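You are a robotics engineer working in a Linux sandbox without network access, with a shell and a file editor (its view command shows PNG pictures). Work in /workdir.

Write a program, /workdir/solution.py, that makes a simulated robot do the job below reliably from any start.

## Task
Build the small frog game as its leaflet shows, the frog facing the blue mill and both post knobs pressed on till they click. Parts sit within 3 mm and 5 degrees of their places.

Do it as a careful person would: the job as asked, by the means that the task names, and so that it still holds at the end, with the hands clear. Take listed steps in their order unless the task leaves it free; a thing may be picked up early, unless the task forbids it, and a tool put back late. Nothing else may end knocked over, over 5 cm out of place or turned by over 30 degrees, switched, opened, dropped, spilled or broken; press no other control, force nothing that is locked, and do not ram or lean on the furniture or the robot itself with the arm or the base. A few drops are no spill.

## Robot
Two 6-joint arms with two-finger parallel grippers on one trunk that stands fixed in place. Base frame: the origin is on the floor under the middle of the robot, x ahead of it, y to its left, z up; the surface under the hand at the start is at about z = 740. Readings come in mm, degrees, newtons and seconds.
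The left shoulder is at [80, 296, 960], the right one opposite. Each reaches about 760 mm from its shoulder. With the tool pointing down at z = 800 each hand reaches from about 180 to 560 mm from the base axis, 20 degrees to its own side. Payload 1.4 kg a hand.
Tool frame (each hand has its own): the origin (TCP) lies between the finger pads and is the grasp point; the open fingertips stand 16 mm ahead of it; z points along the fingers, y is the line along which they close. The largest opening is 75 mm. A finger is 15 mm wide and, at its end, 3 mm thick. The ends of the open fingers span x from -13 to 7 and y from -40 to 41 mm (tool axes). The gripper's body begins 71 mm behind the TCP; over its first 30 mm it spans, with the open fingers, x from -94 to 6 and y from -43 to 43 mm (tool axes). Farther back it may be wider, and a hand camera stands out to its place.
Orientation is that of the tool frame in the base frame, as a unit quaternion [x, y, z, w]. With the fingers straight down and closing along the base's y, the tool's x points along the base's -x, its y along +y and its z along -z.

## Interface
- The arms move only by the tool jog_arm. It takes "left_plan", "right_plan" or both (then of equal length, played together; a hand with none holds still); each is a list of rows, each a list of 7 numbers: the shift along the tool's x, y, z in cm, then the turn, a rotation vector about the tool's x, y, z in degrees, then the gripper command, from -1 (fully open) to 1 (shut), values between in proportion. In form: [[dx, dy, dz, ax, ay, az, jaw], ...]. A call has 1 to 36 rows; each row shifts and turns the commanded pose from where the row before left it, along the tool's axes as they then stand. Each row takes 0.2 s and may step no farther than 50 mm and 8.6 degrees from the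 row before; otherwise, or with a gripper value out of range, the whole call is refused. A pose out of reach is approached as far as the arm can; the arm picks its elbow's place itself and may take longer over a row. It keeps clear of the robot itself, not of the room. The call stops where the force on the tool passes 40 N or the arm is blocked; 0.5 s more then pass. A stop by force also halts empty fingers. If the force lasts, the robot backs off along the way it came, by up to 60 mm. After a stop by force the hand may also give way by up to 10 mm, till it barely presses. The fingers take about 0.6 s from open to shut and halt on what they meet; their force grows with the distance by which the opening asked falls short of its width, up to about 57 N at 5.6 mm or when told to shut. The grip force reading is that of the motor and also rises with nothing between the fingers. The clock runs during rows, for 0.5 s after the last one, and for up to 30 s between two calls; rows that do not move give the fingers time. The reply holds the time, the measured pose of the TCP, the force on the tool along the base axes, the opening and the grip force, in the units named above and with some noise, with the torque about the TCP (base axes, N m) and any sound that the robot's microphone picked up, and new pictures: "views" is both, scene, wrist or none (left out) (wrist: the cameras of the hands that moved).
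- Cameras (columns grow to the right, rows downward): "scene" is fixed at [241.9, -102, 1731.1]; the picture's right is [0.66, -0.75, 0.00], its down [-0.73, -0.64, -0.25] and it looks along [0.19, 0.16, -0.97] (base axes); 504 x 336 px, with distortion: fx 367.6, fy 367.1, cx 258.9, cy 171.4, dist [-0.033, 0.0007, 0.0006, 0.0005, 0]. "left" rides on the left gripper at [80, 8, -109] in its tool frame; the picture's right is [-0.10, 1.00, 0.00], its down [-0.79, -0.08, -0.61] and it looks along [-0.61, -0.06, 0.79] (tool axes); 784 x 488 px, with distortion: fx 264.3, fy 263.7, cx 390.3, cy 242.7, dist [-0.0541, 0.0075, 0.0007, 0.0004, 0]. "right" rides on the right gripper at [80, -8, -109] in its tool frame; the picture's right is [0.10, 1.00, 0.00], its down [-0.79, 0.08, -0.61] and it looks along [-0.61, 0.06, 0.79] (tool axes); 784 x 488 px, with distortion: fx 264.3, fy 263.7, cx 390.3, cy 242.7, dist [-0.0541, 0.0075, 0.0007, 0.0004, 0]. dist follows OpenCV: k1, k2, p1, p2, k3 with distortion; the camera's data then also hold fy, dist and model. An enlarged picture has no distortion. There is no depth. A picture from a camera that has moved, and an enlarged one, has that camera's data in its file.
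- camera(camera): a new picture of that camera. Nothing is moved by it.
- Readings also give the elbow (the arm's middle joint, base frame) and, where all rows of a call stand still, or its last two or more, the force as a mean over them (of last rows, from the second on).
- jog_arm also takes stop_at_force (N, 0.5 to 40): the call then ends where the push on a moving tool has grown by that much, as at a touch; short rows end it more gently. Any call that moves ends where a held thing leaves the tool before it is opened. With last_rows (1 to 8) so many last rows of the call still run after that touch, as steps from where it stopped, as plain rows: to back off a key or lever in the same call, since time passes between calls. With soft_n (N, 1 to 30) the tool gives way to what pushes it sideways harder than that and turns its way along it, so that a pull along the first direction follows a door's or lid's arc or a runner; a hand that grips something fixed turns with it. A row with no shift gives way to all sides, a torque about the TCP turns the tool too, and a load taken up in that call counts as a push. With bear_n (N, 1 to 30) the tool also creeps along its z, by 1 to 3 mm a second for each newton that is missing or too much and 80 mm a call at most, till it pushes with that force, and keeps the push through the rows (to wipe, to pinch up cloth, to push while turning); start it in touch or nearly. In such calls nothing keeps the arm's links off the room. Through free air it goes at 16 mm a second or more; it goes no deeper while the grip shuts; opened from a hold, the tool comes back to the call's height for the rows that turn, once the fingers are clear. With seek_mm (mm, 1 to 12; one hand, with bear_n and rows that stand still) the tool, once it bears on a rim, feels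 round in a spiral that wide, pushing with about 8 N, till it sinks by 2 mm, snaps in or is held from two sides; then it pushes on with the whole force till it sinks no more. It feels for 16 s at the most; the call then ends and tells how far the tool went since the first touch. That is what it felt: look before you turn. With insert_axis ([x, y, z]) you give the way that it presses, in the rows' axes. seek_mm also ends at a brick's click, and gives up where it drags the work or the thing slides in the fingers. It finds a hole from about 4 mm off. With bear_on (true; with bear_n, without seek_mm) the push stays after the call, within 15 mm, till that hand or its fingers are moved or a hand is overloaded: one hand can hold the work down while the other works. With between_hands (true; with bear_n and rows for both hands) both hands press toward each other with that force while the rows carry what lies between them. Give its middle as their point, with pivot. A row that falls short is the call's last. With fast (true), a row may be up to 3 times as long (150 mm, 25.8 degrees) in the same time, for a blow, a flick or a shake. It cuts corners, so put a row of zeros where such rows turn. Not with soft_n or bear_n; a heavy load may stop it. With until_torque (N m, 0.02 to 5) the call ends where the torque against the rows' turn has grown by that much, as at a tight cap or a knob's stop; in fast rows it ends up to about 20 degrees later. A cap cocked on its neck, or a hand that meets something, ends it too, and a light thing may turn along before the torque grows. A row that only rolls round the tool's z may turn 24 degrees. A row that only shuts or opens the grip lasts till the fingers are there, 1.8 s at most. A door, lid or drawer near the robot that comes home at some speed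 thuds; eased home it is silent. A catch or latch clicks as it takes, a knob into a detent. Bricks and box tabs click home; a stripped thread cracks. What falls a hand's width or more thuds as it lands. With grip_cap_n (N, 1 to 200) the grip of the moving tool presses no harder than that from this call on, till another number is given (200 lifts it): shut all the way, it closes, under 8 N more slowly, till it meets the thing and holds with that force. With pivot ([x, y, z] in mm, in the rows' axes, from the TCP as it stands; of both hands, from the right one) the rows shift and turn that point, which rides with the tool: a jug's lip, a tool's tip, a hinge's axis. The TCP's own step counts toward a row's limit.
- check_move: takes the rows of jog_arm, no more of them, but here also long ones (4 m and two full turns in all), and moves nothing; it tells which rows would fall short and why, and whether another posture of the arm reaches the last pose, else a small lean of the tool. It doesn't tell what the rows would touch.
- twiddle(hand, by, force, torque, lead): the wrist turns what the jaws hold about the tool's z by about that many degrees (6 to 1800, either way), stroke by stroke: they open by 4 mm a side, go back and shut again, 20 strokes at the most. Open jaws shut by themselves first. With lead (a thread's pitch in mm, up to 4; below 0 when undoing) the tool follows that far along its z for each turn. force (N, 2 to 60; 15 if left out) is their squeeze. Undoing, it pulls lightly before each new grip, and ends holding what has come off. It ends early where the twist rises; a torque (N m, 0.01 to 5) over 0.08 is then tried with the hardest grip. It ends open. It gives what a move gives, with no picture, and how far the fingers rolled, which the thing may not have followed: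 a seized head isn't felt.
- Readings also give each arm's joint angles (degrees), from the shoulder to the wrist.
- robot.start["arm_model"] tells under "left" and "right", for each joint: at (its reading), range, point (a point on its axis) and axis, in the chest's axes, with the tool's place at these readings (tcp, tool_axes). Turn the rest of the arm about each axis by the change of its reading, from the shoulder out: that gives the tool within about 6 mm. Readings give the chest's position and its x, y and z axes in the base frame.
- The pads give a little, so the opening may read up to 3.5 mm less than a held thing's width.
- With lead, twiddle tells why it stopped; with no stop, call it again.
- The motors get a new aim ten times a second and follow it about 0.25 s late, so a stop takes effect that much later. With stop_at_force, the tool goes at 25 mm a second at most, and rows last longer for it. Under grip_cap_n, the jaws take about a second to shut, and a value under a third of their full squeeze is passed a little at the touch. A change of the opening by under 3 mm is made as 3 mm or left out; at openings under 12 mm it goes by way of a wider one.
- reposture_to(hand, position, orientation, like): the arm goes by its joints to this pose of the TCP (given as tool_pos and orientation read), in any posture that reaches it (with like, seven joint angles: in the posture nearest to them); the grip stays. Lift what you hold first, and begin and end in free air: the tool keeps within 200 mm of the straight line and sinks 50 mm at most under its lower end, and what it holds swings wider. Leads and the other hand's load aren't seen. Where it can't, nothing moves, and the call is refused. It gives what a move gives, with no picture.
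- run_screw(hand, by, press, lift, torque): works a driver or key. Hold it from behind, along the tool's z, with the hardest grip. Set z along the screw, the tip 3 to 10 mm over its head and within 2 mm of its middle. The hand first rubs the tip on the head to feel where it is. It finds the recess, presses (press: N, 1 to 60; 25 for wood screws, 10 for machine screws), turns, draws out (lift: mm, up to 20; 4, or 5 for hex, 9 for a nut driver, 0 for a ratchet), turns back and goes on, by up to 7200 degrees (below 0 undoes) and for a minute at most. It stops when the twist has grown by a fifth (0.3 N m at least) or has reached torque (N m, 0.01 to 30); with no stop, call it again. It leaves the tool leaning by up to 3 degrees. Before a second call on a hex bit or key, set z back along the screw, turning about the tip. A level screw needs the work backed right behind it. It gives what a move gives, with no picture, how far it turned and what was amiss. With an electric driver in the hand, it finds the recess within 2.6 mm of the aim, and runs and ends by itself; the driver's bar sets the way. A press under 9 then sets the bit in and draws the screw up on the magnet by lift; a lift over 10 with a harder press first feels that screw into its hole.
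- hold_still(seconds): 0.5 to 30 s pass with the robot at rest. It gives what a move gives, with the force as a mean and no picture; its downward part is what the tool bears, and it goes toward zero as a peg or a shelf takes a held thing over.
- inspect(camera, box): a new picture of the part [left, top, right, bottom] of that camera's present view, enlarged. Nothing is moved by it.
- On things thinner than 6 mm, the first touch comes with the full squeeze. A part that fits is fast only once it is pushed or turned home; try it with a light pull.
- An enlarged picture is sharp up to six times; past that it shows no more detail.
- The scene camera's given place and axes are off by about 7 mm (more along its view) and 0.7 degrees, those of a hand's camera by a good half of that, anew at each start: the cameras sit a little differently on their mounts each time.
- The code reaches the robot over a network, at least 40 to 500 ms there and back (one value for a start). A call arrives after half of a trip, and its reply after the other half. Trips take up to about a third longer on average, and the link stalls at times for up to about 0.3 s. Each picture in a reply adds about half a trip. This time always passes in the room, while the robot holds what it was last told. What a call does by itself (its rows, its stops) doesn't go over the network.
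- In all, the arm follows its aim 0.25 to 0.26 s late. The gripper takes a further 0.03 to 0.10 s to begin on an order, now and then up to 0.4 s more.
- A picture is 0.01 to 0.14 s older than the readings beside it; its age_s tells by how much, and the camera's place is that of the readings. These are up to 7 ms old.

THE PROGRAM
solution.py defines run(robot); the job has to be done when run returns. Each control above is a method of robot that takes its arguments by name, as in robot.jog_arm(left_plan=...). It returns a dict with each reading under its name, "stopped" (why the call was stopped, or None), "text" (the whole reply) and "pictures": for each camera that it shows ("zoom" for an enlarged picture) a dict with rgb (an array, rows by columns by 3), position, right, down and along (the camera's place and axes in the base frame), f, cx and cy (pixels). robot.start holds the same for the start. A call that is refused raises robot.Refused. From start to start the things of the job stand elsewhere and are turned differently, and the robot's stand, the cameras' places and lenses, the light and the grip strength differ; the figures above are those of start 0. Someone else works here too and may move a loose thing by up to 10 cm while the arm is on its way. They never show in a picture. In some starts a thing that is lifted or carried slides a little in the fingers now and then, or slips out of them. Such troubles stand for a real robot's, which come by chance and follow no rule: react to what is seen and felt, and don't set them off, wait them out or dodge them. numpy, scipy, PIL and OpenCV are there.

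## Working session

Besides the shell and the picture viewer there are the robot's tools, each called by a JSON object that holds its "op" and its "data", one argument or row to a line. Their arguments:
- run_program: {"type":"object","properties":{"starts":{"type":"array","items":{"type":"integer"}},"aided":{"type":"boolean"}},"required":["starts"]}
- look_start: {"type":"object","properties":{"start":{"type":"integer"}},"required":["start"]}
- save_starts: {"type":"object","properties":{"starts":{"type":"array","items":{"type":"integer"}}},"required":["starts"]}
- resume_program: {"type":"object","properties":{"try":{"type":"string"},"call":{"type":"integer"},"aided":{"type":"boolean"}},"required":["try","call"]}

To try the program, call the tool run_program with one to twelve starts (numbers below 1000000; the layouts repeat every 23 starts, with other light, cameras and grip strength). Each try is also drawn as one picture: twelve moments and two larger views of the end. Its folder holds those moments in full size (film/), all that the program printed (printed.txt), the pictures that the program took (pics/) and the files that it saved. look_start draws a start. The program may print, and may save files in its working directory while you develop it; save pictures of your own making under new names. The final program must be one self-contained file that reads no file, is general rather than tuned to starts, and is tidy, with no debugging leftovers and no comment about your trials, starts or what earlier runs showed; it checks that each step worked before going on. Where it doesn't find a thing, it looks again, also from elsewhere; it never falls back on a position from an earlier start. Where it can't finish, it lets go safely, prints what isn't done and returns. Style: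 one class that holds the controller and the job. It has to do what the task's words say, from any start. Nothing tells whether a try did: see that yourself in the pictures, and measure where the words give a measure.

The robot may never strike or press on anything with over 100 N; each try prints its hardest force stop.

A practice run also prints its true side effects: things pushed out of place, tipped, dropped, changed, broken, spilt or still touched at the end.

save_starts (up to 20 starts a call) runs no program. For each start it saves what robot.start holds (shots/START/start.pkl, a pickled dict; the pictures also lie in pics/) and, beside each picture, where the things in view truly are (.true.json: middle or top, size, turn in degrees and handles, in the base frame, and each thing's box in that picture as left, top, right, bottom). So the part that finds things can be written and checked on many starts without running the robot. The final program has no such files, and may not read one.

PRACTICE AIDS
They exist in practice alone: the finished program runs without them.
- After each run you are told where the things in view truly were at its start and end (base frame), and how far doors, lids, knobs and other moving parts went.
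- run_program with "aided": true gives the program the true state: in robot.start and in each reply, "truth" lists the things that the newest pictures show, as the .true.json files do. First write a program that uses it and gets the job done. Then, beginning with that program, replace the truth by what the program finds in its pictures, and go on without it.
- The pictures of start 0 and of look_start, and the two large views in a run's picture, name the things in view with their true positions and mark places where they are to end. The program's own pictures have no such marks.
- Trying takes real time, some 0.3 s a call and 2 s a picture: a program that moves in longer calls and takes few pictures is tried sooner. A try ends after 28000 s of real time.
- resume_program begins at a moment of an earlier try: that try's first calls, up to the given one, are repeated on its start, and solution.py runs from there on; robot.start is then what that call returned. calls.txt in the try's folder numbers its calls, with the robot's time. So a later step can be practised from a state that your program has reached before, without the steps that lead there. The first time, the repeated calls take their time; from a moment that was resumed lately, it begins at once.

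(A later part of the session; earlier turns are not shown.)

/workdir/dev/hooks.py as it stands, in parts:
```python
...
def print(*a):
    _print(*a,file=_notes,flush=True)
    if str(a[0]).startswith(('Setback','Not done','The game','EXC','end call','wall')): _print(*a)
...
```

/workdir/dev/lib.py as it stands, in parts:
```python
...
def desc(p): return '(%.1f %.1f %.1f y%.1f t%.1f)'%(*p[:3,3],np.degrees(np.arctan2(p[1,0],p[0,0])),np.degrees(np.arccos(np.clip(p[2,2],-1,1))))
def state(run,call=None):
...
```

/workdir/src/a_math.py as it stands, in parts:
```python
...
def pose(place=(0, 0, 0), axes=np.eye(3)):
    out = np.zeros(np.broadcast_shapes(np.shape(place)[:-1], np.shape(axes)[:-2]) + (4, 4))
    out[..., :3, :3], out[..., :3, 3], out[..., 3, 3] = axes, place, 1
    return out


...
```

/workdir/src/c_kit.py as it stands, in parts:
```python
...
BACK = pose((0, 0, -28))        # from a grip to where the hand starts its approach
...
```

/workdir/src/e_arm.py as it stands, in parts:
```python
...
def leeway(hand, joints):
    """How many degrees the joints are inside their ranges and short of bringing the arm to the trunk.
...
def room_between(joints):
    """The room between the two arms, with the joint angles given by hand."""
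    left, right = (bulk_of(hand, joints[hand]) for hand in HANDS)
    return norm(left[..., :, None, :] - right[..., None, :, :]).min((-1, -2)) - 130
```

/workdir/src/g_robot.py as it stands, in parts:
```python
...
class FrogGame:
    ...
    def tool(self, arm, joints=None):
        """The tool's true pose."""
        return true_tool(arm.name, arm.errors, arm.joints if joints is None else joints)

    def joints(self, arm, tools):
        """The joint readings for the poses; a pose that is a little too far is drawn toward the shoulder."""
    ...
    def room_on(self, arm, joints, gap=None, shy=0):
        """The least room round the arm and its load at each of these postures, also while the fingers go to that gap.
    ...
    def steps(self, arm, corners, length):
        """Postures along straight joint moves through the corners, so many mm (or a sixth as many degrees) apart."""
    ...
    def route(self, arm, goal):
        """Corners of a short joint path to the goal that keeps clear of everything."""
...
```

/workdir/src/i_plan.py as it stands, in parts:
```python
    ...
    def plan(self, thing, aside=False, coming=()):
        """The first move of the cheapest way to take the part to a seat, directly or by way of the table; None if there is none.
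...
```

```bash
cd /workdir && cat src/k_job.py src/l_run.py; cat dev/hooks.py dev/e5.py
```

```text
    # ------------------------------------------------------------ the job

    def to_do(self):
        """The kinds of the parts that are not yet in their places, in the leaflet's order."""
        seated = [thing.kind for thing in self.things if thing.seat is not None]
        return [kind for k, kind in enumerate(ORDER) if ORDER[:k + 1].count(kind) > seated.count(kind)]

    def put(self, thing, aside=False, coming=()):
        """Takes the held part to its seat, or else to the table."""
        move = self.plan(thing, aside, coming)
        if move is None:
            raise Trouble("there is nowhere to put the %s" % thing.kind)
        if move.seat is None:
            self.set_down(move)
        else:
            self.seat(move)

    def fetch(self, things, aside=False, coming=()):
        """Takes the easiest of these parts and puts it where it has to go next."""
        moves = [move for move in (self.plan(thing, aside, coming) for thing in things) if move]
        if not moves:
            if self.setbacks % 3 == 1:
                self.lose(things[self.setbacks % len(things)], "cannot be got at as it seems to lie")
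            raise Trouble("no hand can get at the %s" % things[0].kind)
        move = min(moves, key=lambda move: move.cost)
        self.pick(move)
        self.put(move.thing, aside, coming)

    def step(self):
        """Does the next thing that the job needs. A later part that cannot be found is looked for again when its turn comes."""
        kind = self.to_do()[0]
        held = [arm.held for arm in self.arms.values() if arm.held]
        if held:
            self.put(held[0], held[0].kind != kind or self.setbacks > (2 if "board" in kind else 1))
        elif self.missing() and self.vain_searches < 2 or not self.loose(kind):
            self.search(self.lost_at)
        elif self.setbacks % 4 == 3 or not self.make_room(kind):
            self.fetch(self.loose(kind))

    def make_room(self, kind):
        """Moves a part or the base, if this kind needs that or would shut in a later part. Tells whether it did."""
        length, in_the_way = self.pull_for(set(self.to_do()) if "board" in kind else {kind})
        if in_the_way:
            small = [thing for thing in in_the_way if thing.model.radius < 50]
            self.fetch(small or in_the_way, True, [Record(model=self.base.model, pose=pose(-(length + 8) * X) @ self.base.pose)])
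        elif length:
            self.pull_base(length)
        else:
            thing = self.blocking(kind) or self.shut_in(kind)
            if thing is None:
                return False
            self.fetch([thing], True)
        return True

    def back_off(self):
        """Takes each hand that is close to something straight back or up, whichever gives it more room."""
        for arm in self.arms.values():
            tool = self.tool(arm)
            if self.room_on(arm, arm.joints[None])[0] < 8 or arm.adrift:
                goals = np.array([raised(tool, 25), raised(tool, 10)] + ([] if arm.held else [tool @ BACK, raised(tool @ BACK, 15)]))
                joints = self.joints(arm, goals)
                good = leeway(arm.name, joints) > -1
                if good.any():
                    halves = self.joints(arm, between(tool, goals[good], 0.4))
                    self.glide(arm, [goals[good][(self.room_on(arm, joints[good]) + 2 * self.room_on(arm, halves)).argmax()]])

    def attempt(self, action, *arguments):
        """Does something that may fail; tells whether it worked."""
        try:
            action(*arguments)
            return True
        except (Trouble, self.robot.Refused, ValueError) as trouble:
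            print("Setback:", trouble)
            self.setbacks += 1
            return False

    def finish(self):
        """Puts down what a hand still holds and takes the hands clear."""
        for arm in self.arms.values():
            for _ in range(3):
                if arm.held:
                    self.attempt(self.back_off)
                    self.attempt(self.put, arm.held, True)
        for arm in self.arms.values():
            if not self.attempt(self.park, arm):
                self.attempt(self.back_off)
                self.attempt(self.park, arm)

    def build(self):
        """Builds the game, step by step, and looks it over; after a setback it tries again, in other ways."""
        while self.setbacks < 3 and not self.attempt(lambda: self.take_stock(self.survey())):
            self.attempt(self.back_off)
        self.setbacks, checked = 0, False
        for _ in range(100):
            left = len(self.to_do())
            if checked or self.bare is None or self.setbacks > 11:
                break
            if self.setbacks:
                self.attempt(self.back_off)
            if not left:
                checked = self.attempt(self.verify, [thing for thing in self.things if thing.seat is not None])
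            elif self.attempt(self.step) and len(self.to_do()) < left:
                self.setbacks = 0
        self.finish()
        print("Not done: " + ", ".join(self.to_do()) if self.to_do() else "The game is built.")
def run(robot):
    FrogGame(robot).build()
import pickle, time, os, traceback
np.set_printoptions(precision=1,suppress=True,linewidth=200,legacy='1.25')
T0=time.time()
_print=print; _notes=open('notes.txt','w')
def print(*a):
    _print(*a,file=_notes,flush=True)
    if str(a[0]).startswith(('Setback','Not done','The game','EXC','end call','wall')): _print(*a)
_mv=make_view
def make_view(p,b=np.ones(3)):
    v=_mv(p,b); v.raw=cv2.imencode('.jpg',np.uint8(p['rgb'])[...,::-1],[cv2.IMWRITE_JPEG_QUALITY,90,cv2.IMWRITE_JPEG_SAMPLING_FACTOR,cv2.IMWRITE_JPEG_SAMPLING_FACTOR_444])[1]; return v
def pack(v): return {**{k:x for k,x in vars(v).items() if k not in('like','arm','hand','other_hand','rgb','free')},'oh':[(round(v.arm.other.gap),v.other_hand[0][1])],'arm':v.arm.name,'balance':v.arm.balance,'mount':inverse(v.hand[0][1]),'gap':v.gap}
class Logged:
    def __init__(s,r): s.r=r; s.start=r.start; s.Refused=r.Refused; s.log=[]; s.g=None
    def __getattr__(s,name):
        def call(**k):
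            out=getattr(s.r,name)(**k); s.log.append((name,k,{a:b for a,b in out.items() if a!='pictures'},s.g and {h:a.aim for h,a in s.g.arms.items()})); return out
        return call
def describe(p): return '(%.0f %.0f %.0f y%.0f t%.0f)'%(*p[:3,3],np.degrees(np.arctan2(p[1,0],p[0,0])),np.degrees(np.arccos(np.clip(p[2,2],-1,1))))
class Dev(FrogGame):
    shots=[]
    def view_of(s,arm,picture):
        v=FrogGame.view_of(s,arm,picture); v.gap=arm.gap
        pickle.dump(dict(pack(v),call=len(s.robot.log),things=[(t.kind,t.pose) for t in s.things],held=arm.held and arm.held.kind),open('shots%d.pkl'%(len(s.robot.log)//250),'ab')); del v.raw; return v
    def save(s):
        d={k:v for k,v in vars(s).items() if k not in('robot','reply','sightings','arms','things','base') and not callable(v)}
        d['things']=[{k:v for k,v in vars(t).items() if k!='model'} for t in s.things]
        d['arms']={h:{k:v for k,v in vars(a).items() if k not in('other','view','held')} for h,a in s.arms.items()}
        d['holds']={h:[t is a.held for t in s.things].index(True) for h,a in s.arms.items() if a.held}
        pickle.dump(d,open('state_%03d.pkl'%len(s.robot.log),'wb'))
    def load(s,path,see=True):
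        d=pickle.load(open(path,'rb'))
        for h,a in d.pop('arms').items(): vars(s.arms[h]).update(a)
        s.things=[Record(model=KIT[t['kind']],**t) for t in d.pop('things')]; s.base=[t for t in s.things if t.kind=='base'][0]
        for h,i in d.pop('holds',{}).items(): s.arms[h].held=s.things[i]
        vars(s).update(d)
        if see:
            for a in s.arms.values(): s.see(a)
    def pick(s,m):
        s.save(); T=m.start@m.grip.pose
        print('== call %d t=%.0f cpu=%.0f PICK %s %s w%.0f d%.0f sq%d c%.1f tilt %.0f from %s to %s'%(len(s.robot.log),s.reply['clock'],time.process_time(),m.thing.kind,m.arm.name,m.grip.width,m.grip.depth,m.grip.square,m.cost,np.degrees(np.arccos(-T[2,2])),describe(m.start),m.seat if m.seat is not None else describe(m.goal)))
        FrogGame.pick(s,m)
    def put(s,*a,**k):
        s.save(); print('  -- put, call',len(s.robot.log)); FrogGame.put(s,*a,**k)
    def search(s,*a):
        s.save(); print('  -- search, call',len(s.robot.log)); FrogGame.search(s,*a)
    def pull_base(s,*a):
        s.save(); print('== PULL call',len(s.robot.log),a); FrogGame.pull_base(s,*a)
    def attempt(s,*a):
        ok=FrogGame.attempt(s,*a)
        if not ok: print('   (call %d)'%len(s.robot.log))
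        return ok
    def take_stock(s,views):
        print('survey',len(views),len(s.sightings),round(s.misfit),s.base_moves,s.reply['clock']); FrogGame.take_stock(s,views); print('stock',' '.join(t.kind+describe(t.pose@pose(t.model.middle)) for t in s.things),'missing',s.missing()); s.save()
def dev_run(robot,job):
    L=Logged(robot); resume='arm_model' not in robot.start or 'scene' not in robot.start.get('pictures',{})
    if resume: L.start=pickle.load(open('/workdir/runs/%s/log.pkl'%RESUME[0],'rb'))[0]; L.log=[('',{},{},None)]*RESUME[1]
    g=L.g=Dev(L); g.resumed=resume
    if resume: g.load('/workdir/runs/%s/state_%03d.pkl'%RESUME); g.resumed=True
    try: job(g)
    except Exception as e: print("EXC",repr(e),[(f.name,f.lineno) for f in traceback.extract_tb(e.__traceback__)][2:])
    finally:
        print('end call %d t=%.0f cpu=%.0f'%(len(L.log),g.reply.get('clock',0),time.process_time()))
        print('wall %.0f mem %d'%(time.time()-T0,__import__('resource').getrusage(0).ru_maxrss//1024))
        pickle.dump((L.start,L.log),open('log.pkl','wb'))
RESUME=("029_start1",192)
def job(g):
    if g.resumed: g.survey=lambda:None; g.take_stock=lambda v:None
    g.build()
def run(robot): dev_run(robot,job)
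```

```bash
cd /workdir && cat dev/lib.py; grep -n -A25 "call 408" runs/049_start197/notes.txt | head -60
```

```text
import sys,glob,pickle,json,time,os
os.chdir('/workdir'); sys.path.insert(0,'/workdir')
for f in sorted(glob.glob('src/*.py')):
    if not os.path.basename(f)[0]>'g': exec(compile(open(f).read(),f,'exec'))
if glob.glob('src/h*.py'): exec(compile('\n\n'.join(open(f).read() for f in sorted(glob.glob('src/[g-z]*.py'))),'robot','exec'))
np.set_printoptions(precision=2, suppress=True, linewidth=190)
def overlay(view,items,hand=[]):
    im=np.clip(view.rgb*SHADE,0,255).astype(np.uint8).copy()
    for m,at in items:
        l=visible_outline(view,m,at,[(a,b) for a,b in items if b is not at]+hand,1500); u=project(view,l.points)
        for (x,y),k in zip(u,l.kind): cv2.circle(im,(int(x*16),int(y*16)),8,[(0,255,255),(255,255,255),(255,128,255)][k],-1,cv2.LINE_AA,4)
    return im
def tiles(ims,cols,size,name='pics/b.png'):
    ims=[cv2.resize(np.uint8(np.clip(i,0,255)),size,interpolation=cv2.INTER_AREA) for i in ims]
    while len(ims)%cols: ims.append(ims[0]*0)
    cv2.imwrite(name,np.vstack([np.hstack(ims[k:k+cols]) for k in range(0,len(ims),cols)])[...,::-1])
def load_survey(path):
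    D=pickle.load(open(path+'/survey.pkl','rb')); st=pickle.load(open(path+'/log.pkl','rb'))[0]; bal={}
    for h in HANDS: bal[h]=grey_balance(make_view(st['pictures'][h]),pose(st[h+'_tool_pos'],Rotation.from_quat(st[h+'_orientation']).as_matrix()))
    def un(d):
        v=Record(**d); v.rgb=make_view(dict(st['pictures']['left'],rgb=d['rgb']),bal[d['arm']]).rgb; v.hand=[(gripper(75),inverse(d['mount']))]; v.free=1-sheet(v,*v.hand[0],3); return v
    D['views']=[un(d) for d in D['views']]; D['zooms']=[(k,un(d)) for k,d in D['zooms']]; D['start']=st; return D
PAL=np.array([(0,255,0),(255,0,0),(255,255,0),(0,0,255),(255,255,255),(110,60,20)])
def unpack(d):
    v=Record(**{'wobble':2.0,**d}); v.other_hand=[(gripper(g_),t_) for g_,t_ in d.get('oh',[])]; v.rgb=make_view(dict(rgb=d['raw'] if d['raw'].ndim==3 else cv2.imdecode(d['raw'],1)[...,::-1],right=X,down=Y,along=Z,f=1,cx=0,cy=0,position=0*Z),d['balance']).rgb
    v.hand=[(gripper(round(d['gap'])),inverse(d['mount']))]; v.free=1-sheet(v,*v.hand[0],3); return v
def rundir(run): return f'runs/{run}' if os.path.isdir(f'runs/{run}') else glob.glob(f'runs/{run}*')[0]
@functools.lru_cache(2)
def shots(run):
    out=[]
    for f in sorted(glob.glob(rundir(run)+'/shots*.pkl')):
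        f=open(f,'rb')
        while f.peek(1):
            d=pickle.load(f); out+=d if isinstance(d,list) else [d]
    return out
def log(run): return pickle.load(open(rundir(run)+'/log.pkl','rb'))
def drawn(d,things=None,label=True):
    v=unpack(d); im=overlay(v,[(KIT[k],inverse(v.camera)@p) for k,p in (d['things'] if things is None else things)],v.hand)
    if label: cv2.putText(im,str(d['call']),(8,40),0,1.3,(255,255,255),3)
    return im
def replay(run,upto=99):
    st,L=log(run); S=shots(run); g=FrogGame(Record(start=st)); V=[]
    for d in [d for d in S if d['dist'] is not None][2:upto]:
        v=unpack(d); a=v.arm=g.arms[d['arm']]; a.view=v
        if not any(w.arm is a for w in V): a.mount=d['mount']
        v.camera=g.camera(a,v.joints); V.append(v); yield g,v
def desc(p): return '(%.1f %.1f %.1f y%.1f t%.1f)'%(*p[:3,3],np.degrees(np.arctan2(p[1,0],p[0,0])),np.degrees(np.arccos(np.clip(p[2,2],-1,1))))
def state(run,call=None):
    d=rundir(run); f=sorted(glob.glob(d+'/state_*.pkl')); f=f[-1] if call is None else d+'/state_%03d.pkl'%call
    g=FrogGame(Record(start=log(run)[0])); D=pickle.load(open(f,'rb'))
    for h,a in D.pop('arms').items(): vars(g.arms[h]).update(a)
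    g.things=[Record(model=KIT[t['kind']],**t) for t in D.pop('things')]; g.base=[t for t in g.things if t.kind=='base'][0]
    for h,i in D.pop('holds',{}).items(): g.arms[h].held=g.things[i]
    vars(g).update(D)
    for a in g.arms.values(): a.lookouts=np.zeros((0,6)) if a.lookouts is None else a.lookouts
    return g
def shot(run,call):
    d=[d for d in shots(run) if d['call']==call][0]; v=unpack(d); v.things=d['things']; return v
def thing_in(v,kind,k=None):
    c=[i for i,(kk,p) in enumerate(v.things) if kk==kind]
    i=c[k] if k is not None else min(c,key=lambda i:norm(project(v,carry(inverse(v.camera)@v.things[i][1],KIT[kind].middle))-v.size/2))
    return v.things[i][1],(v,v.camera,[(m,v.camera@a) for m,a in v.hand]+[(KIT[kk],p) for j,(kk,p) in enumerate(v.things) if j!=i])
def crop(v,kind,at,size=480,draw=True,r=1.0):
    m=KIT[kind]; a=inverse(v.camera)@at; im=overlay(v,[(m,a)] if draw else [],v.hand); u=project(v,carry(a,m.corners)); c=(u.min(0)+u.max(0))/2; h=(u.max(0)-u.min(0)).max()/2*r+12
    s=size/2/h; return cv2.warpAffine(im,np.array([[s,0,size/2-s*c[0]],[0,s,size/2-s*c[1]]]),(size,size),flags=cv2.INTER_CUBIC)

def moves(run,a,b):
    st,L=log(run); prev={}
    for i,(n,k,o,aim) in enumerate(L):
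        for h in HANDS:
            if h+'_tool_pos' in o and (h+'_plan' in k or k.get('hand')==h):
                rd=pose(o[h+'_tool_pos'],Rotation.from_quat(o[h+'_orientation']).as_matrix()); j=joints_for(h,rd)
                if a<=i+1<=b: print(i+1,h[0],len(k.get(h+'_plan',[])),j,'d',j-prev.get(h,j),'aim-',joints_for(h,aim[h])-j,o[h+'_ft_force'],o['stopped'] or '')
                prev[h]=j
170:== call 408 t=905 cpu=295 PICK sun left w40 d12 sq1 c2.3 tilt 34 from (361 -234 740 y105 t0) to 0
171-confirm sun 0.84 0.84 350 [-0.2  1.5 -0.7  0.3  0.2 -0. ]
172-Setback: no clear way for the left arm
173-   (call 412)
174-== call 412 t=913 cpu=301 PICK sun left w40 d12 sq1 c2.5 tilt 33 from (361 -233 739 y105 t0) to 0
175-confirm sun 0.84 0.85 350 [ 0.2  0.   0.2 -0.   0.  -0. ]
176-Setback: no clear way for the left arm
177-   (call 416)
178-== call 416 t=921 cpu=305 PICK sun left w40 d12 sq1 c3.3 tilt 33 from (361 -233 739 y105 t0) to 0
179-confirm sun 0.86 0.87 341 [ 0.1  0.1 -0.5 -0.   0.  -0. ]
180-Setback: no clear way for the left arm
181-   (call 420)
182-== call 420 t=929 cpu=314 PICK sun left w40 d12 sq1 c4.6 tilt 33 from (361 -233 739 y105 t0) to 0
183-confirm sun 0.87 0.88 341 [ 0.1 -0.1  0.1  0.  -0.  -0. ]
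184-confirm sun 0.83 0.8 688 [-0.5 -0.2 -0.  -0.  -0.   0. ]
185-confirm sun 0.58 0.09 1038 [ 0.3  1.   0.   0.  -0.  -0. ]
186-Setback: the sun is not where it was
187-   (call 430)
188-  -- search, call 430
189-spot sun 0.89 [ 357. -214.  757.]
190-== call 444 t=996 cpu=332 PICK sun left w10 d12 sq1 c3.1 tilt 28 from (363 -236 744 y-76 t60) to 0
191-confirm sun 0.75 0.74 343 [-0.3  0.7 -1.1  0.   0.5 -0.2]
192-confirm sun 0.64 0.59 541 [ 0.1  0.6 -1.3  0.2 -0.2  0.1]
193-confirm sun 0.58 0.58 748 [-0.5 -0.2  0.2  0.2 -0.3  0.1]
194-gripped sun 10.2 9.1 1.9
195-  in hand 0.68 172 [-1.4 -0.9 -0.7  0.4 -0.1  0.1] 1
```

```bash
cd /workdir && grep -n -A75 "PICK sun" runs/049_start198/notes.txt | cut -c1-150 | tail -90; grep -n "sun" src/c_kit.py
```

```text
252:== call 576 t=1074 cpu=363 PICK sun right w40 d9 sq1 c1.7 tilt 28 from (653 -238 740 y-128 t0) to 0
253-confirm sun 0.82 0.83 342 [-0.3  0.9  0.9 -0.  -0.1 -0.4]
254-confirm sun 0.81 0.82 689 [ 0.1 -0.3 -0.3 -0.  -0.  -0.1]
255-confirm sun 0.8 0.8 1037 [-0.  -0.9 -0.6 -0.  -0.  -0. ]
256-gripped sun 40.0 38.3 0.9
257-  in hand 0.78 332 [ 0.6  0.7 -0.1  0.2 -0.3 -0.3] 1
258-  -- put, call 590
259-  in hand 0.6 333 [ 0.1  0.1 -0.1  0.1  0.5  0. ] 1
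260-  in hand 0.51 348 [ 0.1  0.  -0.2  0.1 -0.1  0.2] 1
261-hover sun [-0.9 -1.6 10.9 -0.6  0.8 -0.4] 1.87
262-entered [ 1.1  0.   8.9  0.1 -0.4 -0.1] [3.6, 1.9, 2.7]
263-  wiggle 4 [-0.1 -0.9  6.7  0.2 -0.8 -0. ] [1.8, 1.8, 0.6] False
264-  wiggle 7 [ 1.7  0.6 11.1  0.4 -1.2  0.2] [0.5, 0.0, 0.4] False
265-  wiggle 10 [-0.   0.8  8.5  0.3 -0.4  0.3] [-1.0, -1.0, -0.1] False
266-  wiggle 13 [ 0.2  0.6  8.  -0.  -0.   0.3] [4.2, 0.7, 2.2] False
267-watch 0.43 [ 331.7  139.1 1143.5]
268-  in hand 0.54 503 [ 0.2 -0.1 -0.6 -0.8  0.4  0. ] 2
269-hover sun [ 0.2 -0.2 17.4  0.7  0.4  0.3] 0.47
270-entered [ 0.6 -0.2  9.8  0.5 -0.2 -0. ] [4.5, 1.8, 2.9]
271-  wiggle 4 [ 0.7  0.8 11.1  0.4 -1.1 -0. ] [-4.5, -2.1, -1.8] False
272-  wiggle 7 [-0.   0.4  9.9  0.2 -0.8  0. ] [0.1, -0.5, -0.5] False
273-  wiggle 10 [-1.3  1.   8.6  0.1  0.2  0.1] [3.1, 1.5, 0.6] False
274-  wiggle 13 [-0.8  0.7  7.2  0.2  0.   0.2] [-1.1, -1.3, 0.1] False
275-  in hand 0.55 500 [-0.   0.  -0.  -0.3  0.   0.1] 2
276-hover sun [-0.4 -0.2 21.5  0.8 -0.1  0.1] 0.63
277-entered [ 1.5 -1.7 11.4  0.2 -0.4 -0.1] [4.3, 1.9, 6.7]
278-  wiggle 4 [ 1.7  0.3 10.3  0.  -1.1  0. ] [-3.5, -2.3, 2.8] False
279-  wiggle 7 [ 3.5  2.7 11.3  0.6 -1.3  0.2] [1.5, 1.0, 3.3] False
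280-  wiggle 10 [ 2.   2.7 10.4  0.6 -1.   0.2] [-0.4, -0.9, 2.0] False
281-  wiggle 13 [ 0.6  1.7 11.1  0.8 -0.2  0.3] [4.5, 1.3, 4.5] False
282-  in hand 0.53 494 [ 0.1 -0.  -0.2 -0.2  0.1 -0.1] 2
283-hover sun [ 4.2 -1.5 21.  -0.   0.4 -0. ] 4.57
284-  in hand 0.56 499 [ 0.2  0.  -0.3  0.7  0.   0.5] 2
285-hover sun [-0.5  0.  17.  -0.4 -0.1 -0.9] 0.71
286-entered [-0.2  0.2  8.2  0.1 -0.1  0.1] [3.1, 1.9, 2.0]
287-  wiggle 4 [-0.7  0.9  8.2  0.4 -0.4  0.5] [-3.0, -1.6, 0.2] False
288-  wiggle 7 [ 2.1 -0.7 11.1  0.8 -0.9  0.3] [0.5, -1.4, -0.2] False
289-  wiggle 10 [ 1.7 -1.4  9.6  0.4 -0.2 -0.1] [-5.2, -2.8, -1.5] False
290-  wiggle 13 [ 0.8 -0.9  7.9  0.6 -0.  -0. ] [0.3, 0.3, 0.8] False
291-Setback: the sun does not go into its place
292-   (call 642)
293-  -- put, call 642
294-  in hand 0.55 349 [-0.3  0.1  0.2  0.  -0.2  0. ] 1
295-watch 0.43 [ 331.7  139.1 1143.5]
296-  in hand 0.54 494 [-0.  -0.   0.  -0.7  0.5 -0.1] 2
297-hover sun [ 1.4  0.5 21.6  0.8  0.5  0.7] 1.66
298-entered [ 0.3 -0.5  9.4 -0.  -0.2 -0.1] [0.5, 0.9, 3.7]
299-  wiggle 4 [ 0.2 -0.5  0.6  0.   0.3 -0.2] [-3.3, -1.9, -1.2] False
300-lowered [ 0.2 -1.   0.9  0.1  0.  -0.2] [7.1, 3.9, 3.5]
301-sits sun True 0.59 479 [-0.  -0.2  0.7  0.   0.  -0.8]
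302-sits side board True 0.76 335 [-0.4 -0.  -0.3 -0.3 -0.1 -0.2]
303-sits side board True 0.62 348 [ 0.5  0.1 -0.3  0.2 -0.3 -0.1]
304-sits sun True 0.7 641 [ 0.1 -0.3  0.9 -0.3  0.1 -0.8]
305-sits bridge True 0.66 667 [-0.6  0.5 -0.7 -0.2 -0.2  0.5]
306-sits bridge True 0.73 611 [-0.2  0.2 -0.5  0.4 -0.1 -0.2]
307-sits frog True 0.38 1199 [ 0.1  0.4 -1.1 -0.6  1.2 -0.3]
308-sits mill True 0.73 741 [ -0.7   0.1  -0.8   0.6 -15.1   0.3]
309-The game is built.
310-end call 687 t=1260 cpu=420
311-wall 2100 mem 308
68:def sun_shape():
139:    "sun": described(
140:        sun_shape(), YELLOW, HALF_TURN, seats=[pose((0, 84, RAIL + 13 - 11.4))], lift=11.4,
147:ORDER = ("frog", "mill", "bridge", "bridge", "side board", "side board", "back board", "rail", "knob", "knob", "sun")
```

```bash
cd /workdir && export OMP_NUM_THREADS=1 && cat > dev/t120.py <<'E'
exec(open('/workdir/dev/lib.py').read())
g=state('049_start197',412)
sun=[t for t in g.things if t.kind=='sun'][0]
m=g.plan(sun); a=m.arm
goal=g.joints(a,sun.pose@m.grip.pose@BACK)
print(a.name,a.joints,goal,a.gap,a.other.joints)
print('rooms',g.room_on(a,np.array([a.joints,goal])),g.room_on(a,np.array([a.joints,goal]),shy=22),leeway(a.name,np.array([a.joints,goal])))
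path,marks=g.steps(a,[a.joints,goal],9)
print(marks); print(g.room_on(a,path,shy=22)); print(room_between({a.name:path,a.other.name:a.other.joints})); print(leeway(a.name,path))
print(g.route(a,goal))
print(desc(g.tool(a)),desc(g.tool(a,goal)), g.tool(a,goal)[:3,:3])
E
python3 dev/t120.py; for r in runs/04[4-9]_start*; do echo -n "$(basename $r):$(awk '/PICK sun/{f=1} f&&/^entered/{n++} END{print n}' $r/notes.txt) "; done; grep -c "no clear way" runs/04[0-9]_start*/notes.txt | grep -v ":0"
```

```text
left [-60.42  42.41  61.99  39.62  -7.12 -78.82] [-60.63  51.57  61.33  31.42  -7.26 -78.88] 54.6 [-11.92 -12.05 100.02  79.96   0.03  -0.09]
rooms [16.   14.44] [ 8.05 14.44] [31.49 15.22]
[ 0.    8.62 17.24 25.86 34.49 43.11 51.73 60.35 68.97]
[ 8.05  7.15  6.87  7.23  8.21  9.8  11.99 14.75 14.44]
[30.05 29.15 28.87 29.23 30.21 31.8  33.99 36.75 40.05]
[31.49 31.4  29.23 26.61 24.06 21.62 19.31 17.17 15.22]
None
(338.5 -204.1 873.3 y-157.0 t146.3) (345.5 -217.0 806.0 y-157.1 t146.6) [[-0.89 -0.22  0.39]
 [-0.38  0.84 -0.39]
 [-0.24 -0.5  -0.83]]
044_start140: 045_start140: 046_start172:1 046_start174:1 046_start175:1 046_start176:1 046_start177:1 046_start179: 046_start181:1 046_start183:1 047_start161:8 047_start162:1 047_start163:2 047_start164:1 047_start165:1 047_start166:1 047_start167:5 047_start168:1 048_start169:5 048_start170:1 048_start171:1 048_start173:1 048_start178:1 048_start180:1 048_start182:1 048_start202:5 049_start186:1 049_start192:1 049_start195:1 049_start197:1 049_start198:5 049_start199:1 049_start200:2 049_start204:1 runs/040_start71/notes.txt:1
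runs/041_start95/notes.txt:5
runs/043_start140/notes.txt:1
runs/049_start197/notes.txt:3
```

```bash
cd /workdir && for r in 047_start161 047_start167 048_start169 048_start202; do echo "#### $r"; awk '/PICK sun/{f=1} f' runs/$r/notes.txt | grep -v "^sits\|^confirm\|in hand" | cut -c1-130 | head -42; done; sed -n 66,80p src/c_kit.py; grep -n -A8 "def rail_shape" src/c_kit.py
```

```text
#### 047_start161
== call 306 t=634 cpu=276 PICK sun left w10 d4 sq1 c8.4 tilt 32 from (598 40 740 y157 t0) to (456 408 740 y-94 t0)
gripped sun 10.2 9.0 0.1
  -- put, call 322
down 0.5 1.8 [-1.8, 0.0, 3.2]
down -2.0 1.9 [0.2, -0.6, 3.4]
  lean [-0.2 -0.2]
== call 336 t=692 cpu=295 PICK side board left w8 d4 sq1 c0.1 tilt 8 from (456 231 750 y8 t0) to 1
gripped side board 8.0 7.0 1.8
  unslot 1.5 -0.5 130 28
  -- put, call 350
watch 0.61 [ 380.6  -70.7 1097.8]
hover side board [-8.1 -2.6 34.2 -0.5 -2.1 -0. ] 8.67
hover side board [ 1.3  0.6 29.7 -0.3 -3.3  0.2] 1.49
entered [-0.3  0.2 21.2  0.   0.  -0.2] [0.5, -0.7, 1.4]
lowered [-0.4  0.  -0.3  0.  -0.1 -0.1] [1.6, 0.6, 3.0]
== call 371 t=751 cpu=315 PICK side board left w8 d12 sq1 c2.0 tilt 24 from (450 269 750 y8 t0) to 0
gripped side board 8.0 7.0 1.7
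  unslot 1.5 -0.2 59 3
  -- put, call 385
watch 0.59 [ 407.  -286.8 1109.9]
hover side board [-16.1   1.5  37.1   0.1  -0.9   0.2] 16.2
hover side board [ 1.7  2.3 37.5 -0.3 -0.2  0.2] 3.13
entered [-0.4  1.  17.5  0.3  0.3  0. ] [3.2, -3.7, 0.1]
lowered [ 0.4  0.1 -1.   0.1  0.1 -0. ] [4.1, -4.4, 2.2]
== call 406 t=812 cpu=337 PICK back board left w8 d4 sq1 c5.7 tilt 48 from (445 306 750 y-172 t0) to 0
gripped back board 8.0 7.0 1.8
  unslot 1.5 0.1 8 1
  -- put, call 418
watch 0.48 [ 289.8   -6.7 1161.2]
hover back board [-4.   1.7 87.5  0.7  1.7  0.1] 4.47
hover back board [-0.1 -0.5 97.7 -0.  -0.2  0.2] 0.63
entered [ 0.3 -0.1 86.4 -0.1 -0.4 -0.1] [8.8, -1.6, 3.7]
  wiggle 4 [ 2.7 -0.8 86.4 -0.2 -1.1  0. ] [2.4, -0.9, 1.3] False
  wiggle 7 [ 1.9 -4.5 86.2 -1.2 -1.  -0.4] [7.3, -1.1, 2.4] False
  wiggle 10 [-0.2  0.9 78.2  0.8  0.2  0. ] [7.3, -1.3, 1.2] False
lowered [ 0.6  0.3 -0.1  0.4 -0.6  0.1] [2.4, 0.9, 2.3]
== call 440 t=886 cpu=357 PICK rail left w24 d12 sq1 c4.7 tilt 24 from (304 72 740 y94 t0) to 0
gripped rail 24.0 23.0 6.9
  -- put, call 455
hover rail [ 0.7  0.6 30.1 -0.2  0.5 -0.1] 1.27
entered [-0.4  0.3 13.9  0.1  0.2 -0.1] [3.7, -1.0, -0.7]
lowered [ 0.1 -0.1  1.  -0.2  0.1  0. ] [7.2, 0.5, 1.8]
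#### 047_start167
== call 291 t=622 cpu=280 PICK sun left w16 d4 sq0 c9.9 tilt 42 from (603 81 740 y-133 t0) to (404 452 740 y-65 t0)
gripped sun 16.2 9.2 2.2
  -- put, call 308
down 0.5 0.3 [-2.2, -1.5, 1.7]
down -2.0 -0.5 [-0.5, -0.9, 2.2]
down -4.5 -0.5 [0.3, 1.4, 5.7]
  lean [-0.5 -0.3]
== call 323 t=686 cpu=295 PICK back board left w8 d4 sq1 c4.7 tilt 56 from (559 344 750 y155 t0) to 0
gripped back board 8.0 7.1 0.8
  unslot 1.5 -0.3 14 1
  -- put, call 334
watch 0.42 [ 322.6  -50.5 1121.6]
hover back board [ 3.8 -0.4 93.8 -0.6  0.3 -0.7] 4.91
hover back board [ 0.1 -0.1 94.9  0.   0.1  0. ] 0.17
entered [-0.1 -0.  80.9  0.2  0.2  0.1] [-0.6, 0.4, -0.6]
lowered [ 1.9 -1.2  9.5 -0.7 -0.8  0.1] [-0.2, 3.5, 3.5]
  wiggle 4 [ 0.5 -1.6 -1.  -0.8  0.3 -0.3] [2.9, 2.0, 1.1] False
== call 355 t=744 cpu=313 PICK rail left w24 d12 sq1 c4.6 tilt 40 from (312 72 740 y90 t0) to 0
gripped rail 24.0 23.1 3.4
  -- put, call 368
hover rail [ 0.1 -5.  23.4  0.4  0.2 -0.6] 5.52
hover rail [ 0.8 -0.9 32.6 -0.1 -0.4  0. ] 1.22
entered [-0.9 -0.1 13.7  0.1  0.1 -0. ] [-2.0, -0.7, 0.4]
lowered [-0.2 -0.1  0.1  0.  -0.  -0. ] [-0.7, 0.1, 0.6]
== call 386 t=801 cpu=324 PICK knob left w22 d9 sq1 c0.6 tilt 24 from (289 310 740 y173 t0) to 1
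gripped knob 22.3 21.4 1.3
  -- put, call 398
hover knob [ 3.3 -1.7 21.3 -0.1 -1.  -2.8] 4.21
hover knob [ 0.7 -0.4 15.7  0.2 -0.1  0.3] 0.88
entered [ 0.3 -0.8  5.9 -0.2 -0.2 -0.2] [-1.1, 0.7, 2.8]
  wiggle 4 [-0.9 -1.2  0.6 -1.2  0.1 -0.1] [-0.7, 0.4, 1.9] False
lowered [-0.5 -0.6  0.6 -1.3  0.   0.1] [5.0, 3.5, 3.8]
  press 3 [-0.2  0.4 -0.8  0.1  0.1  0.1] [2.5, 0.3, 5.1] False
  press 6 [-0.4  1.1 -2.1  0.2  0.1  0.1] [-0.5, 0.4, 6.9] False
  press 9 [-0.4  1.3 -2.9  0.3  0.2  0.1] [1.0, 1.1, 11.4] False
  press 12 [-0.9  2.2 -4.5  0.6  0.3  0.3] [2.2, 1.5, 14.0] True
== call 424 t=852 cpu=337 PICK knob left w22 d9 sq1 c2.7 tilt 40 from (342 293 740 y-16 t0) to 0
gripped knob 22.3 20.7 1.1
  -- put, call 438
hover knob [-3.4 -0.1 22.4  0.   0.1  0.2] 3.44
entered [-0.5 -1.5  6.6 -0.1 -0.2 -0.1] [2.1, -1.5, 5.7]
  wiggle 4 [-0.6 -1.2  1.9 -0.  -0.1 -0.2] [1.6, -0.5, 3.0] False
#### 048_start169
== call 403 t=783 cpu=258 PICK sun right w10 d4 sq1 c7.6 tilt 11 from (473 -235 762 y117 t94) to (306 -355 743 y-86 t60)
Setback: the sun does not lie as it seemed to
   (call 410)
== call 411 t=802 cpu=265 PICK sun right w10 d4 sq1 c6.9 tilt 17 from (475 -230 749 y-89 t63) to (300 39 743 y99 t60)
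Setback: the sun does not lie as it seemed to
   (call 419)
== call 420 t=818 cpu=271 PICK sun right w10 d9 sq1 c3.7 tilt 1 from (475 -221 738 y-90 t33) to 0
gripped sun 10.2 9.2 0.7
  -- put, call 432
hover sun [ 0.   0.3 18.8 -1.4  0.1  0.2] 0.65
entered [ 1.2  1.4 10.4  0.6 -0.2 -0.1] [4.3, 0.4, 2.6]
  wiggle 4 [ 0.4  0.4 10.6  0.8 -0.6 -0.3] [3.6, 0.1, 1.7] False
  wiggle 7 [ 1.6 -1.1 11.3  0.5 -0.2 -0. ] [4.1, -1.1, 3.7] False
  wiggle 10 [ 1.7 -1.7 10.3  0.7 -0.3 -0.2] [4.1, -1.6, 4.2] False
  wiggle 13 [ 1.9 -2.8 10.4  0.4 -0.2 -0.5] [5.4, -0.9, 3.6] False
watch 0.51 [ 387.3   47.6 1136.6]
hover sun [ -2.9 -12.5  20.9 -26.5   2.3   0. ] 13.17
hover sun [-0.3 -3.  32.7  1.   0.1 -0.5] 3.25
entered [-0.4 -1.9 31.1  0.9 -1.2 -0.3] [-5.3, -8.2, 15.8]
  wiggle 4 [-0.4 -2.  30.8  0.8 -0.6  0.1] [-4.8, -8.9, 15.7] False
  wiggle 7 [-1.  -2.  30.7  0.8 -0.9  0.3] [-5.4, -7.8, 16.5] False
  wiggle 10 [ 0.6 -1.3 30.1  0.3 -0.7  0. ] [-4.2, -10.1, 16.2] False
  wiggle 13 [ 0.4 -1.  30.1  0.5 -0.6  0.1] [-3.6, -9.8, 15.4] False
hover sun [-0.8 -4.6 32.1  0.8 -0.8 -0.2] 4.86
hover sun [-0.1 -4.5 31.1 -0.  -0.6 -0.7] 4.63
hover sun [-0.2 -4.6 32.1  0.7 -0.3 -0.6] 4.86
entered [-0.  -3.9 31.5  1.1 -1.3 -0.6] [-10.6, -7.8, 13.8]
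  wiggle 4 [ 0.2 -4.  31.9  1.1 -0.5 -0.3] [-5.0, -9.1, 14.3] False
  wiggle 7 [ 0.6 -3.9 31.7  0.9 -0.2 -0.2] [-4.9, -9.1, 15.2] False
  wiggle 10 [-0.5 -3.  29.9  0.4 -0.4 -0.1] [-4.5, -9.0, 16.2] False
  wiggle 13 [ 1.3 -2.8 30.4  0.5 -0.3 -0.3] [-3.3, -12.0, 16.7] False
hover sun [ 1.4 -3.1 31.6  0.4 -0.8 -0.5] 3.47
entered [ 1.3 -2.8 30.9  0.6 -1.7 -0.3] [-3.7, -8.3, 15.4]
  wiggle 4 [ 1.5 -2.8 30.8  0.7 -1.2 -0.5] [-2.6, -8.2, 16.0] False
  wiggle 7 [ 0.7 -2.6 30.4  0.6 -1.   0.1] [-1.9, -7.7, 16.0] False
  wiggle 10 [ 1.  -1.8 29.4  0.3 -0.8 -0.2] [-2.3, -10.3, 16.4] False
  wiggle 13 [ 1.  -1.4 30.3  0.6 -0.8  0. ] [-2.2, -10.2, 16.8] False
Setback: the sun does not go into its place
   (call 511)
  -- put, call 512
down 0.5 0.2 [-0.6, -0.6, 1.1]
down -2.0 -0.3 [-0.3, -1.1, 1.9]
#### 048_start202
== call 485 t=922 cpu=295 PICK sun left w40 d12 sq1 c11.8 tilt 61 from (701 -17 740 y-155 t1) to (459 312 743 y-161 t60)
gripped sun 40.0 38.3 2.2
  -- put, call 503
down 0.5 1.6 [4.0, 2.8, -0.6]
down -2.0 1.3 [-3.7, -1.1, 1.8]
  lean [0.3 0.1]
== call 517 t=979 cpu=306 PICK back board left w8 d9 sq1 c6.5 tilt 56 from (535 265 750 y-163 t0) to 0
gripped back board 8.0 7.2 1.9
  unslot 1.5 0.2 25 4
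  -- put, call 528
watch 0.58 [ 380.7  -33.3 1114.1]
hover back board [ 1.5  3.3 94.4  1.8 -0.4 -0.3] 3.76
hover back board [ 1.2  0.3 96.6 -0.4 -0.2  0. ] 1.24
entered [-0.3  0.1 80.8 -0.1  0.  -0. ] [6.1, 0.0, 0.4]
lowered [ 2.2  0.2  5.1 -0.3 -0.8  0.2] [0.3, 0.7, 0.8]
  wiggle 4 [ 1.3 -0.1 -0.2 -0.2 -0.3 -0. ] [5.8, 1.6, 1.9] False
== call 551 t=1044 cpu=319 PICK rail left w24 d12 sq1 c5.3 tilt 40 from (500 397 741 y143 t0) to 0
Setback: the rail is not where it was
   (call 558)
  -- search, call 558
spot rail 0.99 [576. 412. 747.]
== call 570 t=1094 cpu=334 PICK rail left w24 d12 sq1 c6.6 tilt 40 from (576 412 740 y142 t0) to 0
gripped rail 24.0 23.2 3.7
  -- put, call 583
hover rail [-3.4 -2.1 22.1  0.4  0.2 -0.9] 5.71
hover rail [ 0.7 -0.6 28.8 -0.3  0.2 -0.1] 1.13
entered [ 0.3 -0.2 20.  -0.3 -0.3 -0. ] [-1.1, 0.1, 1.3]
  wiggle 4 [-0.3 -0.7 13.  -0.6  0.5 -0.1] [3.7, 0.8, -0.4] False
lowered [-0.9 -0.7  0.1 -0.4  0.3 -0.1] [0.0, -0.7, 1.9]
== call 603 t=1148 cpu=344 PICK knob left w22 d9 sq1 c0.7 tilt 23 from (403 280 740 y40 t1) to 1
gripped knob 22.3 20.9 1.7
  -- put, call 615
hover knob [ 0.8 -1.3 21.1 -0.4 -0.7 -0.1] 1.52
entered [ 0.2 -0.6  6.8 -0.3 -0.2 -0.2] [5.3, -4.8, 3.7]
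  wiggle 4 [ 0.2 -0.3  5.5 -0.3 -0.4 -0.2] [0.9, -1.7, 2.6] False
  wiggle 6 [-0.1 -0.1  2.1 -0.1  0.  -0.2] [3.8, -3.6, 1.8] False
lowered [ 0.2 -0.2  1.1 -0.1 -0.4 -0.2] [1.3, -2.1, 4.0]
  press 3 [-0.5  0.  -1.1 -0.   0.  -0.3] [-1.4, -1.4, 4.8] False
  press 6 [-0.9 -0.3 -1.8 -0.1  0.2 -0.2] [0.4, -0.6, 6.8] False
  press 9 [-1.7 -0.4 -2.9  0.   0.5 -0.2] [-2.1, 0.7, 8.9] False
  press 12 [-2.5 -0.1 -3.7 -0.   0.6 -0.1] [0.6, 0.4, 12.4] False
  press 15 [-2.7 -0.2 -4.6 -0.   1.  -0.2] [-2.6, 0.6, 14.3] False


def sun_shape():
    return shape([peg(0, 5, 11.4), block((-9, 9), (-6, 6), (11.4, 15.5), YELLOW, 0.8),
                  lathe([(18.7, -5.1), (20, -3.9), (20, 3.9), (18.7, 5.1)], 1, (0, 32.9), YELLOW, 24)], spacing=3)


def knob_shape():
    return shape([lathe([(10.7, 0), (10.7, 12)], 2, (0, 0), CREAM, 24),
                  lathe([(10.5, 12), (11.5, 15.6), (8.2, 23.1), (2, 26)], 2, (0, 0), CREAM, 24)], spacing=3)


def rail_shape():
    return shape([block((-112, 112), (-12, 12), (0, 13), GREEN, 0.2)],
                 [rim(outline, 13, GREEN) for outline in (square(0, 0, 11), ring(4.6, 16) + (99, 0), ring(4.6, 16) - (99, 0))], 5)
78:def rail_shape():
79-    return shape([block((-112, 112), (-12, 12), (0, 13), GREEN, 0.2)],
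80-                 [rim(outline, 13, GREEN) for outline in (square(0, 0, 11), ring(4.6, 16) + (99, 0), ring(4.6, 16) - (99, 0))], 5)
81-
82-
83-def board_holder_shape():
84-    return shape([block((-75, 75), (-52.5, 52.5), (0, 10), WOOD, 0.8)]
85-                 + [block((x - 7.7, x + 7.7), (y + s * 5, y + s * 11.5), (10, 28), WOOD, 0.5)
86-                    for x in (-45.3, 45.3) for y in (-38, 0, 38) for s in (-1, 1)], spacing=10)
```

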